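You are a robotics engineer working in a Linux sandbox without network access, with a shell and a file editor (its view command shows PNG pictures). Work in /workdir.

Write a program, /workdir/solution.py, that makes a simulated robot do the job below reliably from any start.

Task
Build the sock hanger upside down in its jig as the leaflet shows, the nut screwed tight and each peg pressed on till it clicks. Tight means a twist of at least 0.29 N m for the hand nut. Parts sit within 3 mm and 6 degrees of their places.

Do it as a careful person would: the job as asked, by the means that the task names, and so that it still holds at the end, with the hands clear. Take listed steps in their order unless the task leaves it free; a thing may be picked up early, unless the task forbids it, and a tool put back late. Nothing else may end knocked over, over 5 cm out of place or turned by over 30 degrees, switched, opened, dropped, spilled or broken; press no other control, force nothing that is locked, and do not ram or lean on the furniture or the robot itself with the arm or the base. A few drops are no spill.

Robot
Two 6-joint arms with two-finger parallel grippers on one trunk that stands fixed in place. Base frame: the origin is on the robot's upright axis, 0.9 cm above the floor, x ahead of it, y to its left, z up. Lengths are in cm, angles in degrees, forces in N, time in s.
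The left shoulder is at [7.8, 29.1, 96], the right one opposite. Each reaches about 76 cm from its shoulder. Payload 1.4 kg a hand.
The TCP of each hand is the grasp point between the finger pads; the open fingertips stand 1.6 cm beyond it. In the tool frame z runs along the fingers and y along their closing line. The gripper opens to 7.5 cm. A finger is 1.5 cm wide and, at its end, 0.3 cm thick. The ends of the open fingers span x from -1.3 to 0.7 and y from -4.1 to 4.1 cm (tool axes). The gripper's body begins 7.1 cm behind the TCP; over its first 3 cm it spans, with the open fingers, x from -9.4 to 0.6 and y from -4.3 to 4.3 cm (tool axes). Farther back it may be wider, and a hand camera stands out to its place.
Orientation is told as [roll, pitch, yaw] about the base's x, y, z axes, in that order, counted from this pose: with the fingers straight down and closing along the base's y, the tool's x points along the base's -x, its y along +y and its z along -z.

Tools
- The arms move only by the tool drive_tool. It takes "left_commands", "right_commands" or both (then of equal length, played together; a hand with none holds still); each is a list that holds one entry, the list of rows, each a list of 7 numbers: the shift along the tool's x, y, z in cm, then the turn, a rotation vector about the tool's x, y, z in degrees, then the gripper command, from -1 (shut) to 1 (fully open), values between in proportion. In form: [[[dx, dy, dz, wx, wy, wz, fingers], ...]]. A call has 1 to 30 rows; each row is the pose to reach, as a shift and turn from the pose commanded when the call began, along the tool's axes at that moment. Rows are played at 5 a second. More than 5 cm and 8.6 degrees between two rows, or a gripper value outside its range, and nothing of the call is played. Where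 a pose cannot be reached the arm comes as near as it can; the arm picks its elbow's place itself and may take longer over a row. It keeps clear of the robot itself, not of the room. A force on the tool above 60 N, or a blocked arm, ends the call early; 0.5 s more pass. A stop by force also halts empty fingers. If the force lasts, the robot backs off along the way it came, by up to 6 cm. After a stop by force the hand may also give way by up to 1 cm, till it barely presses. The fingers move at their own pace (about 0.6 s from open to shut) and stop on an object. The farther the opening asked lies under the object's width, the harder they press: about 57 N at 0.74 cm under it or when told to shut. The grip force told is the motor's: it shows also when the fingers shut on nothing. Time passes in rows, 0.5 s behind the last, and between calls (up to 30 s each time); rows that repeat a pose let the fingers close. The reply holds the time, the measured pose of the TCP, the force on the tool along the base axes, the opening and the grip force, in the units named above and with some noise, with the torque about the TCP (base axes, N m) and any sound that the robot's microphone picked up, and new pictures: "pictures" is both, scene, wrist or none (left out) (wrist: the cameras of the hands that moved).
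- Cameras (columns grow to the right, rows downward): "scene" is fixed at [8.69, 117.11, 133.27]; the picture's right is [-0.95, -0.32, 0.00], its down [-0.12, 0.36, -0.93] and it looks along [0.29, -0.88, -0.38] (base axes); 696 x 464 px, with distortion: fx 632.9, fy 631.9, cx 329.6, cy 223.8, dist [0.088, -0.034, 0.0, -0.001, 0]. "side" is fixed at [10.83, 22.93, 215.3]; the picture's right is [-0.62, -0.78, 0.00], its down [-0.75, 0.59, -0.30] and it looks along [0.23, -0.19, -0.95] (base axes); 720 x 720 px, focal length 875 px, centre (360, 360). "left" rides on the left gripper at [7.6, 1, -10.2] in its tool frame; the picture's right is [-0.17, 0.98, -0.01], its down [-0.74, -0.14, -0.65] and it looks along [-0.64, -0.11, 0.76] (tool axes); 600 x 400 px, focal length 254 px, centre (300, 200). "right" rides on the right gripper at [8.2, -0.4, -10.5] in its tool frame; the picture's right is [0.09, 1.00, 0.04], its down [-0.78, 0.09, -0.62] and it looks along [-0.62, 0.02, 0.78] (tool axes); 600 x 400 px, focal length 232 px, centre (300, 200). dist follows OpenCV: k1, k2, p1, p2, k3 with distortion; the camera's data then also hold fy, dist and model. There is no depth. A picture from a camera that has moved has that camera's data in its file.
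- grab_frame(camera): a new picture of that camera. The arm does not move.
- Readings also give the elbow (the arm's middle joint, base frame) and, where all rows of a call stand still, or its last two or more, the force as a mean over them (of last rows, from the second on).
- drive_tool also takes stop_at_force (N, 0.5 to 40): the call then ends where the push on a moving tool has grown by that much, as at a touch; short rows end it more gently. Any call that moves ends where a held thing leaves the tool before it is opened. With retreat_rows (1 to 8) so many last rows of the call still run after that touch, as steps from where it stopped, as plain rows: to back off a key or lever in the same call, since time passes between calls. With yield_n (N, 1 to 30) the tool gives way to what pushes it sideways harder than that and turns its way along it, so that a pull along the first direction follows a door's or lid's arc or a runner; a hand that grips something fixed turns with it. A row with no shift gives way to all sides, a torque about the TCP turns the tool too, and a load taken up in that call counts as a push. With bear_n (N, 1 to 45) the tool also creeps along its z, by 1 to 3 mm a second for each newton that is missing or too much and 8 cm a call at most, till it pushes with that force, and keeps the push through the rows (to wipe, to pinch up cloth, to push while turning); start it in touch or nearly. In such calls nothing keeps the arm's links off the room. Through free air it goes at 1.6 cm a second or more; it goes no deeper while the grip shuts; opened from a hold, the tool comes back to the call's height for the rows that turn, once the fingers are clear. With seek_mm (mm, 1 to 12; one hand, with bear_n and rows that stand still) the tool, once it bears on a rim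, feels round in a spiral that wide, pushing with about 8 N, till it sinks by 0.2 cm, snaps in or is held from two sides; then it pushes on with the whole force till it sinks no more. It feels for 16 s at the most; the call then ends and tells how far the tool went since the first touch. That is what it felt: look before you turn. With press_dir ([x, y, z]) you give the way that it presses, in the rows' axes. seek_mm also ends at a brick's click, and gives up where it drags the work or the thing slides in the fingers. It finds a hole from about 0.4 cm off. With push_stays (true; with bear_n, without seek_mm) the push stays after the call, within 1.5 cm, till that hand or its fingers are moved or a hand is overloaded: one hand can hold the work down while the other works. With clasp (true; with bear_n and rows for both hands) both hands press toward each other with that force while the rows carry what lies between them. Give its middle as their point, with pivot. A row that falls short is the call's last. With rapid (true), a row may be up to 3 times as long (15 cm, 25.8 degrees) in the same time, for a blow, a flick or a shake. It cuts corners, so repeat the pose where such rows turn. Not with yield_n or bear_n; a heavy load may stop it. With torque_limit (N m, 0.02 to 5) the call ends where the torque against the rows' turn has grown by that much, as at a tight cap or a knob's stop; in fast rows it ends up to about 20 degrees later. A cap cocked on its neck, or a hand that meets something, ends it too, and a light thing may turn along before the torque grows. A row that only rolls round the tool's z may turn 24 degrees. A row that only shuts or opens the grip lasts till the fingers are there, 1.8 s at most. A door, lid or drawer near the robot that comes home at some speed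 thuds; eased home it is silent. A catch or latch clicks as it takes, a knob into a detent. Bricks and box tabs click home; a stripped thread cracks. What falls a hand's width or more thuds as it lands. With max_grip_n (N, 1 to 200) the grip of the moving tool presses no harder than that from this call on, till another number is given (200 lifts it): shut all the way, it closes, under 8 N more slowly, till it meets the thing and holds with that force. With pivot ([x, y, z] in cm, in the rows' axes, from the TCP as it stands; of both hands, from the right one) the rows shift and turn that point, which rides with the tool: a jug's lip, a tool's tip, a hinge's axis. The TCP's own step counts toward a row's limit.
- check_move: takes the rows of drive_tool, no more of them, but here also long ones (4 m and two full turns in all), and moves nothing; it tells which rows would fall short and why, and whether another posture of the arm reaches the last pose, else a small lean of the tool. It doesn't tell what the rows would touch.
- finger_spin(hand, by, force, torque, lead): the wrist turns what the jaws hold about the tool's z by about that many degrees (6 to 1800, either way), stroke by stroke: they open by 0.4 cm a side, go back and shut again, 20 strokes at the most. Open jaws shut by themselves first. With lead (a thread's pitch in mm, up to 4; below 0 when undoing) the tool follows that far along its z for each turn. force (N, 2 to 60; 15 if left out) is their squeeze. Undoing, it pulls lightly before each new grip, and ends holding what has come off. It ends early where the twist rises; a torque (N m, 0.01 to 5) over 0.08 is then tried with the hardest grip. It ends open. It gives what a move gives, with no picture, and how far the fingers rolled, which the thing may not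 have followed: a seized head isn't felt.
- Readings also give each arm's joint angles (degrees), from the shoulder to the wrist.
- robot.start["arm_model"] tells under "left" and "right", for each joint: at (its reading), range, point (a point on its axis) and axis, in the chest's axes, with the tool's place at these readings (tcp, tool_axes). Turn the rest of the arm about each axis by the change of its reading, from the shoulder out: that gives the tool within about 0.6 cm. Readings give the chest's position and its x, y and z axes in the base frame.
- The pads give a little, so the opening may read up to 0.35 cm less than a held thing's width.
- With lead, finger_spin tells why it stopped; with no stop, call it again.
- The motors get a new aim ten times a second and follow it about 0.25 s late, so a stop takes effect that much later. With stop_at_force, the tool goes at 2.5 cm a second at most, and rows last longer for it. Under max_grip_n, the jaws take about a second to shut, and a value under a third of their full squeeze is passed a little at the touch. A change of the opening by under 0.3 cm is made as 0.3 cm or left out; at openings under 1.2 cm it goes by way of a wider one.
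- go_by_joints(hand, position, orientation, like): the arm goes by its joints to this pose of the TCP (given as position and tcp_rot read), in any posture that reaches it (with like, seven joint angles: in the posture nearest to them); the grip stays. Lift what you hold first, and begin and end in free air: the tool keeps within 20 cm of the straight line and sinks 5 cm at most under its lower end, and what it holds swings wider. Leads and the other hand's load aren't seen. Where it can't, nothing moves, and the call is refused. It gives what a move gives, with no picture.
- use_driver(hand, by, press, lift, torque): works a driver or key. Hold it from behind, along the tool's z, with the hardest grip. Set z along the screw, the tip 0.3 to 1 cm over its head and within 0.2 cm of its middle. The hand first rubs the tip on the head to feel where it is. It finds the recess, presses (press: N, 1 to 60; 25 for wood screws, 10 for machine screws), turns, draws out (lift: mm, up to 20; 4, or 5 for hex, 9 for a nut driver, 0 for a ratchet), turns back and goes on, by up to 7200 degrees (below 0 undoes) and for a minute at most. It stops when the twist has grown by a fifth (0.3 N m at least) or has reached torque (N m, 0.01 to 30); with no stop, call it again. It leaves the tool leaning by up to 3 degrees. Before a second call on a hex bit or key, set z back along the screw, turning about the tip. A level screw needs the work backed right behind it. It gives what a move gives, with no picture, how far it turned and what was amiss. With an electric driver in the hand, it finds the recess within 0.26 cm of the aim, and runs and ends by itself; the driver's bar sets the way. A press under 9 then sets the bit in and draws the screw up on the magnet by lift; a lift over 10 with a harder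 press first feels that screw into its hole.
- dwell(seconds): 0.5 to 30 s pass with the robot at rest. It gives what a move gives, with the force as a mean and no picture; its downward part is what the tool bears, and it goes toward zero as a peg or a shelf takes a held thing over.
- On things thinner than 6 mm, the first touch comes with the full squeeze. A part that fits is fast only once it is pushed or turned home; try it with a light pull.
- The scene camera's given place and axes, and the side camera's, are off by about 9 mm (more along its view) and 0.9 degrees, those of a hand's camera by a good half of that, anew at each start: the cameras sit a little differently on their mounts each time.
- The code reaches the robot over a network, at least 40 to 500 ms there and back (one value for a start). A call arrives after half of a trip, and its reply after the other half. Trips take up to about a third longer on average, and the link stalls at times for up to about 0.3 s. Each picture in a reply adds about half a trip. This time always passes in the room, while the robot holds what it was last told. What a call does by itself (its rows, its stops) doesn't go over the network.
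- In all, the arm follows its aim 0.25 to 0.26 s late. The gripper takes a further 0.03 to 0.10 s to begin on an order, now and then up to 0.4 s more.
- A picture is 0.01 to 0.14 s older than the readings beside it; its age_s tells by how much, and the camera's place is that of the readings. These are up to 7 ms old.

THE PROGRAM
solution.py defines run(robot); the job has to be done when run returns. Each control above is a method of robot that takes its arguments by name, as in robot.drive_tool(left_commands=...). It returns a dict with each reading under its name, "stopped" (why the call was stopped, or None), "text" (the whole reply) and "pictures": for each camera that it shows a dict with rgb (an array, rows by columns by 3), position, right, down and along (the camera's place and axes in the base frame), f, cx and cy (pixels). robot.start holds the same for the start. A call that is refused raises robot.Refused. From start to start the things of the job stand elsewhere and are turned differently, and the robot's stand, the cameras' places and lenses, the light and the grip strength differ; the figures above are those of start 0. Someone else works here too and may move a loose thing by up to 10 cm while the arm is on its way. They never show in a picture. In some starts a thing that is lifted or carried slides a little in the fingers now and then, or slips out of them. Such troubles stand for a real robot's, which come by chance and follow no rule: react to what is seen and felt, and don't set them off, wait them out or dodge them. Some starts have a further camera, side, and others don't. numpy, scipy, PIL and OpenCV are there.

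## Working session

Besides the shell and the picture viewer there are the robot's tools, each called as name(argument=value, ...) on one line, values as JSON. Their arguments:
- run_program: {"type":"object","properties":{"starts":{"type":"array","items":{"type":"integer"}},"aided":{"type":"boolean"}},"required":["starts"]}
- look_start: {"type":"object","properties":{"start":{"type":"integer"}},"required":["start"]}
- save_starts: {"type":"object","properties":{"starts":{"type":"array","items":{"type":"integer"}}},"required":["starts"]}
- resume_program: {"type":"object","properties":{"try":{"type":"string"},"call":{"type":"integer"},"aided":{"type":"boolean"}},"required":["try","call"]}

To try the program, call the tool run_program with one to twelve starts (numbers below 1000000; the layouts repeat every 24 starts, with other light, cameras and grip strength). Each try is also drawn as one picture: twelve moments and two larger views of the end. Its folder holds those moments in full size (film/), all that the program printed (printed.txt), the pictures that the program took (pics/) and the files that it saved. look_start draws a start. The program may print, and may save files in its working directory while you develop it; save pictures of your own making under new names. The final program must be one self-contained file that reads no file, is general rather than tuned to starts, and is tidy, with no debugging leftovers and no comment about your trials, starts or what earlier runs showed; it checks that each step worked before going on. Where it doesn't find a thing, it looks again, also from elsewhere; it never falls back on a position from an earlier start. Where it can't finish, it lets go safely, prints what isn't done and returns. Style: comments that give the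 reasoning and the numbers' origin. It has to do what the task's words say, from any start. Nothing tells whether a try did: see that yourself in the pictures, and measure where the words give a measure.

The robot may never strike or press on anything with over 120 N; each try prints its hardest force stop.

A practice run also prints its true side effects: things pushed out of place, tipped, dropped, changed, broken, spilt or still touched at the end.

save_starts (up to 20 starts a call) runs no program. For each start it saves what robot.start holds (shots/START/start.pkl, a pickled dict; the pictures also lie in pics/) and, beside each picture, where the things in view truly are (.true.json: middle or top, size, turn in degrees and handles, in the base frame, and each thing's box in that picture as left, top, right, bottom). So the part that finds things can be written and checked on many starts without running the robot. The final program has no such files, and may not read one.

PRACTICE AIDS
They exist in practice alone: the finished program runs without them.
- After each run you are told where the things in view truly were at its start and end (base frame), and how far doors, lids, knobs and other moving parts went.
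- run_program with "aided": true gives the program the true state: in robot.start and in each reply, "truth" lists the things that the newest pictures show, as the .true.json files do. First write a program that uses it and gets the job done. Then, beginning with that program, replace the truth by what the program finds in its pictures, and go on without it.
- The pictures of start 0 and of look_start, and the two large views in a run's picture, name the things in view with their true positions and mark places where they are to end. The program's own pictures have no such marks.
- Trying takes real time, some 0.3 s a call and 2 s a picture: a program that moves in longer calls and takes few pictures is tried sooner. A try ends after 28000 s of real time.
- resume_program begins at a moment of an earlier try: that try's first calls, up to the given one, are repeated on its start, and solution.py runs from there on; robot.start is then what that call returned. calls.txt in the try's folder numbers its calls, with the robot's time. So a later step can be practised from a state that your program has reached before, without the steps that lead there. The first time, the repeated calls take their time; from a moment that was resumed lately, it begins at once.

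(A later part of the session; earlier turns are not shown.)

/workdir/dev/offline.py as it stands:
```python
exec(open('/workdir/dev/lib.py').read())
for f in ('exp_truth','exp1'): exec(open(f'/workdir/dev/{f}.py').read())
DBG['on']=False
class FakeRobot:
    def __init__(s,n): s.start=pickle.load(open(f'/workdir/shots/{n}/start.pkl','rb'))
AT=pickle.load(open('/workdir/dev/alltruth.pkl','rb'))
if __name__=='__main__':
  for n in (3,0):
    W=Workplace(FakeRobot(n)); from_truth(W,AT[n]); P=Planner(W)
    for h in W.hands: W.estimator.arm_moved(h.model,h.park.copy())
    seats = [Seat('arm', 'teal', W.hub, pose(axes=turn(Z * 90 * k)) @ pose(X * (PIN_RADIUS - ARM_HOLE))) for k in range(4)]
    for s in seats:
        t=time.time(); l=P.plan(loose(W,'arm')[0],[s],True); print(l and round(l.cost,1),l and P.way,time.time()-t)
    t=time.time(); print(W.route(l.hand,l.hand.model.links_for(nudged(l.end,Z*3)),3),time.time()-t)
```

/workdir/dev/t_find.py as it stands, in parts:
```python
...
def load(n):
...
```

View /workdir/pics/m.png

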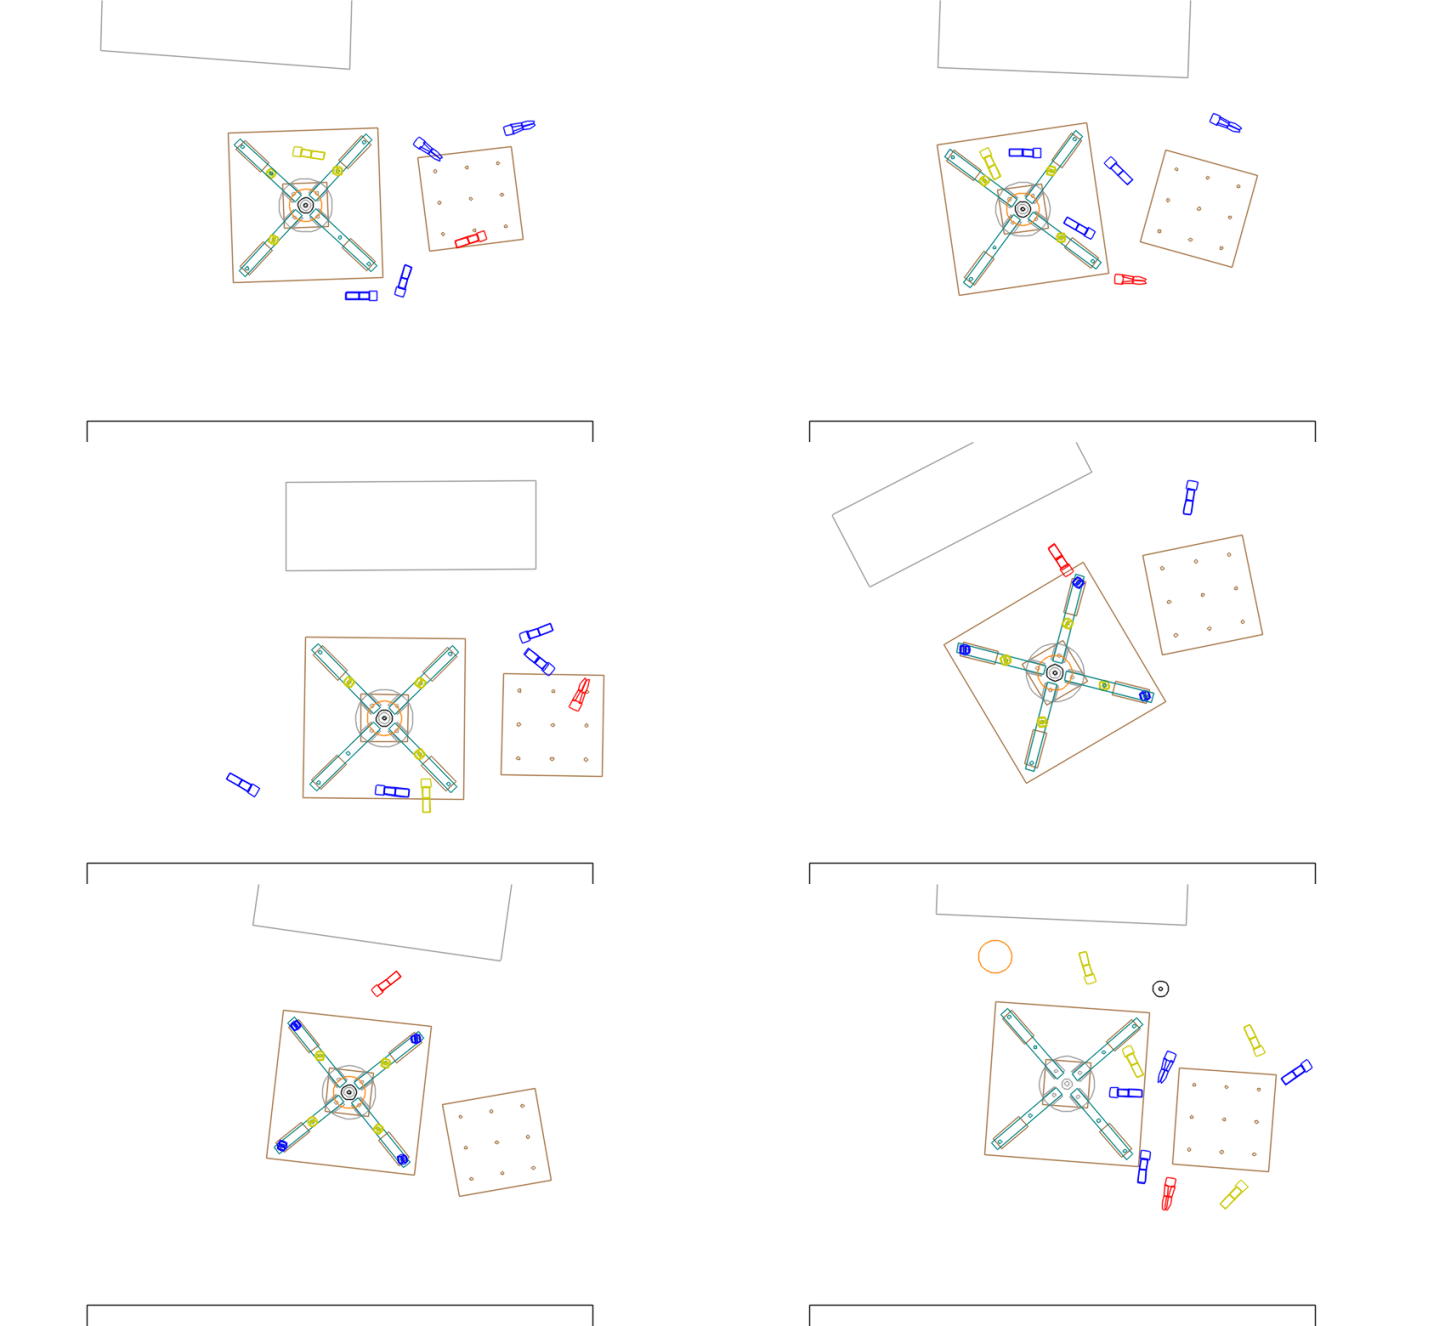

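```bash
cd /workdir && cat dev/sub.py dev/ck.py dev/resume.py; sed -n 1,40p dev/t_find.py; python - <<'EOF'
import pickle
AT=pickle.load(open('/workdir/dev/alltruth.pkl','rb'))
print(sorted(AT))
for t in AT[8]: print({k:v for k,v in t.items() if k in('name','centre','yaw','tilt','size','colour','foot_top_z')})
print(AT[8][0].keys())
EOF
```

```text
def sub(f,a,b):
    f=f if '/' in f else __import__('glob').glob(f'/workdir/src/{f}*')[0]
    s=open(f).read(); assert s.count(a)==1,(f,s.count(a),a); open(f,'w').write(s.replace(a,b))
def between(f,a,b,new):
    f=f if '/' in f else __import__('glob').glob(f'/workdir/src/{f}*')[0]
    s=open(f).read(); assert s.count(a)==1,(f,s.count(a),a); i=s.index(a); j=s.index(b,i+1) if b else len(s); open(f,'w').write(s[:i]+new+s[j:])
import sys,glob; sys.path.insert(0,'/workdir/dev')
G={'__name__':'<run_path>'}; exec(compile(''.join(open(f).read() for f in sorted(glob.glob('/workdir/src/*.py'))),'solution.py','exec'),G); globals().update({k:v for k,v in G.items() if k!='__name__'})
DBG['on']=False


def run(robot):
    import glob, re
    for f in sorted(glob.glob('/workdir/runs/*/dbg.txt'))[::-1]:
        names = [m.group(1) for m in re.finditer(r'SAVED (\S+) clock (\S+)', open(f).read()) if abs(float(m.group(2)) - robot.start['clock']) < 0.051]
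        if names:
            job, *_ = restore(robot, f.replace('dbg.txt', names[-1] + '.pkl'))
            if norm(np.subtract(job.hands[0].reply['left_position'], robot.start['left_position'])) < 1.5 and norm(np.subtract(job.hands[1].reply['right_position'], robot.start['right_position'])) < 1.5: break
    else:
        raise SystemExit('no checkpoint')
    dbg('RESUME', f, names)
    try:
        if not job.seats: job.persist(job.clear_jig)
        for m in KIT:
            job.persist(job.fill, m)
            if m == globals().get('UNTIL'): return
        job.persist(job.withdraw)
    finally:
        flush_pic()
__name__='x'; exec(open('/workdir/dev/offline.py').read())
def wire(pic,W):
    im=np.clip(pic.rgb[...,::-1],0,255).astype(np.uint8).copy()
    for t in W.things:
        for c in t.shape.corners:
            px,d=pic.project(apply(t.pose,c*(W.scale if t.scales else 1)))
            if d.min()>2: cv2.polylines(im,[cv2.convexHull(np.int32(px*8))],True,(0,0,255) if t.kind in PARTS else (0,255,0),1,cv2.LINE_AA,3)
    return im
def load(n):
    L=pickle.load(open(f'/workdir/runs/015_start{n}/log.pkl','rb'))
    for s,r in L: r['pictures'][s]['rgb']=cv2.imdecode(r['pictures'][s]['rgb'],1)
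    R=FakeRobot(n); W=Finder(R); H=dict(left=W.hands[0],right=W.hands[1]); views=[]
    for k,h in zip((0,3),W.hands):
        h.read(L[k][1]); h.grip=lambda *a,h=h,k=k,**kw:h.read(L[k+1][1]); W.calibrate(h)
    for s,r in [L[0],L[3],L[2],L[5]]+L[6:]:
        H[s].read(r); views.append((H[s],H[s].picture()))
    for h in W.hands: h.read(L[5][1])
    return W,views
def report(W,n):
    T=AT[n]; DBG['truth']=T; out=[]; used=set(); E=[]
    for p in W.loose():
        c=apply(p.pose,Z*MIDS[p.kind]*W.scale); i=min((i for i,t in enumerate(T) if t['name']==NAMES[p.kind]),key=lambda i:norm(T[i]['centre']-c)); e=T[i]['centre']-c
        if norm(e)>1.8 or i in used: out.append('FALSE %s %s t%.1f'%(p.material,c.round(),p.trust)); continue
        used.add(i); E.append(e)
        if p.kind=='arm' and abs(angle_gap(heading(p.pose[:3,0]),T[i]['yaw']))>90: out.append('FLIP arm b%.2f'%p.bias)
    out+=['MISS %s %s'%(t['name'],t['centre']) for i,t in enumerate(T) if i not in used and t['name'] not in ('hanger hub','pin board')]
    E=np.array(E); s=[t for t in T if t['name']=='hanger arm'][0]['size'][0]/14.4
    print(n,'scale %.3f/%.3f~%.3f'%(W.scale,s,W.estimator.covariance[0,0]**.5),'err',E.mean(0),E.std(0),[(t.kind[0],int(t.trust)) for t in W.things if t.kind in('jig','board','leaflet')],[(r[:3,3].round(),turn_of(r[:3,:3]).round()) for r in [inverse(pose(W.jig.position))@t.pose for t in W.things if t.kind=='leaflet']],*out)
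if len(sys.argv)>1 and sys.argv[0].endswith('t_find.py'):
  ims=[]
  for n in map(int,sys.argv[1:]):
    t=time.time(); W,views=load(n); W.find_fixtures(views); t1=time.time()
    for h,p in views: W.recall(h,p); W.scan(h,p)
    report(W,n); 
    h,p=views[11]; W.recall(h,p); ims.append(cv2.resize(wire(p,W),None,fx=.65,fy=.65,interpolation=cv2.INTER_AREA))
  print('time %.1f %.1f'%(t1-t,time.time()-t1))
  mont(ims,4,'/workdir/pics/m.png',sys.argv[1:])
[0, 1, 2, 3, 4, 5, 6, 7, 8, 9, 10, 11, 12, 13, 14, 15, 16, 17, 18, 19, 24, 25, 26, 27, 28, 29, 30, 31, 32, 33, 34, 35, 36, 37, 38, 39, 40, 41, 42, 43]
{'name': 'hanger arm', 'centre': [48.8, 25.8, 74.3], 'size': [13.9, 1.5, 2.0], 'yaw': 29.0, 'tilt': 0, 'foot_top_z': [73.3, 75.3]}
{'name': 'hanger arm', 'centre': [63.5, 20.7, 74.3], 'size': [13.9, 1.5, 2.0], 'yaw': 46.0, 'tilt': 0, 'foot_top_z': [73.3, 75.3]}
{'name': 'hanger arm', 'centre': [53.8, 6.4, 74.3], 'size': [13.9, 1.5, 2.0], 'yaw': 139.0, 'tilt': 0, 'foot_top_z': [73.3, 75.3]}
{'name': 'hanger arm', 'centre': [74.5, -7.5, 74.3], 'size': [13.9, 1.5, 2.0], 'yaw': -137.0, 'tilt': 0, 'foot_top_z': [73.3, 75.3]}
{'name': 'clamp disc', 'centre': [39.8, -4.0, 73.7], 'size': [5.3, 5.3, 0.8], 'yaw': -155.0, 'tilt': 0, 'foot_top_z': [73.3, 74.1]}
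{'name': 'swivel peg', 'centre': [55.4, -17.8, 74.9], 'size': [1.6, 1.6, 5.2], 'yaw': 165.0, 'tilt': 93, 'foot_top_z': [74.0, 75.8]}
{'name': 'swivel peg', 'centre': [42.4, -25.9, 74.5], 'size': [1.6, 1.6, 5.2], 'yaw': 168.0, 'tilt': 105, 'foot_top_z': [73.0, 75.9]}
{'name': 'swivel peg', 'centre': [60.4, -30.9, 74.0], 'size': [1.6, 1.6, 5.2], 'yaw': -30.0, 'tilt': 93, 'foot_top_z': [73.1, 74.9]}
{'name': 'swivel peg', 'centre': [46.7, -45.5, 74.8], 'size': [1.6, 1.6, 5.2], 'yaw': -24.0, 'tilt': 94, 'foot_top_z': [73.8, 75.8]}
{'name': 'swivel peg', 'centre': [69.4, -37.3, 74.0], 'size': [1.6, 1.6, 5.2], 'yaw': 39.0, 'tilt': 93, 'foot_top_z': [73.1, 74.9]}
{'name': 'swivel peg', 'centre': [45.3, -52.0, 74.0], 'size': [1.6, 1.6, 5.2], 'yaw': -136.0, 'tilt': 93, 'foot_top_z': [73.1, 74.9]}
{'name': 'swivel peg', 'centre': [52.3, -25.6, 74.0], 'size': [1.6, 1.6, 5.2], 'yaw': -131.0, 'tilt': 93, 'foot_top_z': [73.0, 75.0]}
{'name': 'swivel peg', 'centre': [55.7, -40.0, 74.0], 'size': [1.6, 1.6, 5.2], 'yaw': 154.0, 'tilt': 93, 'foot_top_z': [73.1, 74.9]}
{'name': 'hand nut', 'centre': [30.9, -34.2, 74.5], 'size': [2.6, 2.6, 2.5], 'yaw': -25.0, 'tilt': 0, 'foot_top_z': [73.3, 75.8]}
{'name': 'swivel peg', 'centre': [35.4, -14.6, 74.0], 'size': [1.6, 1.6, 5.2], 'yaw': -37.0, 'tilt': 93, 'foot_top_z': [73.1, 74.9]}
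{'name': 'pin board', 'centre': [42.6, -36.5, 74.1], 'size': [15.7, 15.7, 1.6], 'yaw': -117.0, 'tilt': 0, 'foot_top_z': [73.3, 74.8]}
dict_keys(['name', 'centre', 'size', 'yaw', 'tilt', 'foot_top_z', 'box'])
```

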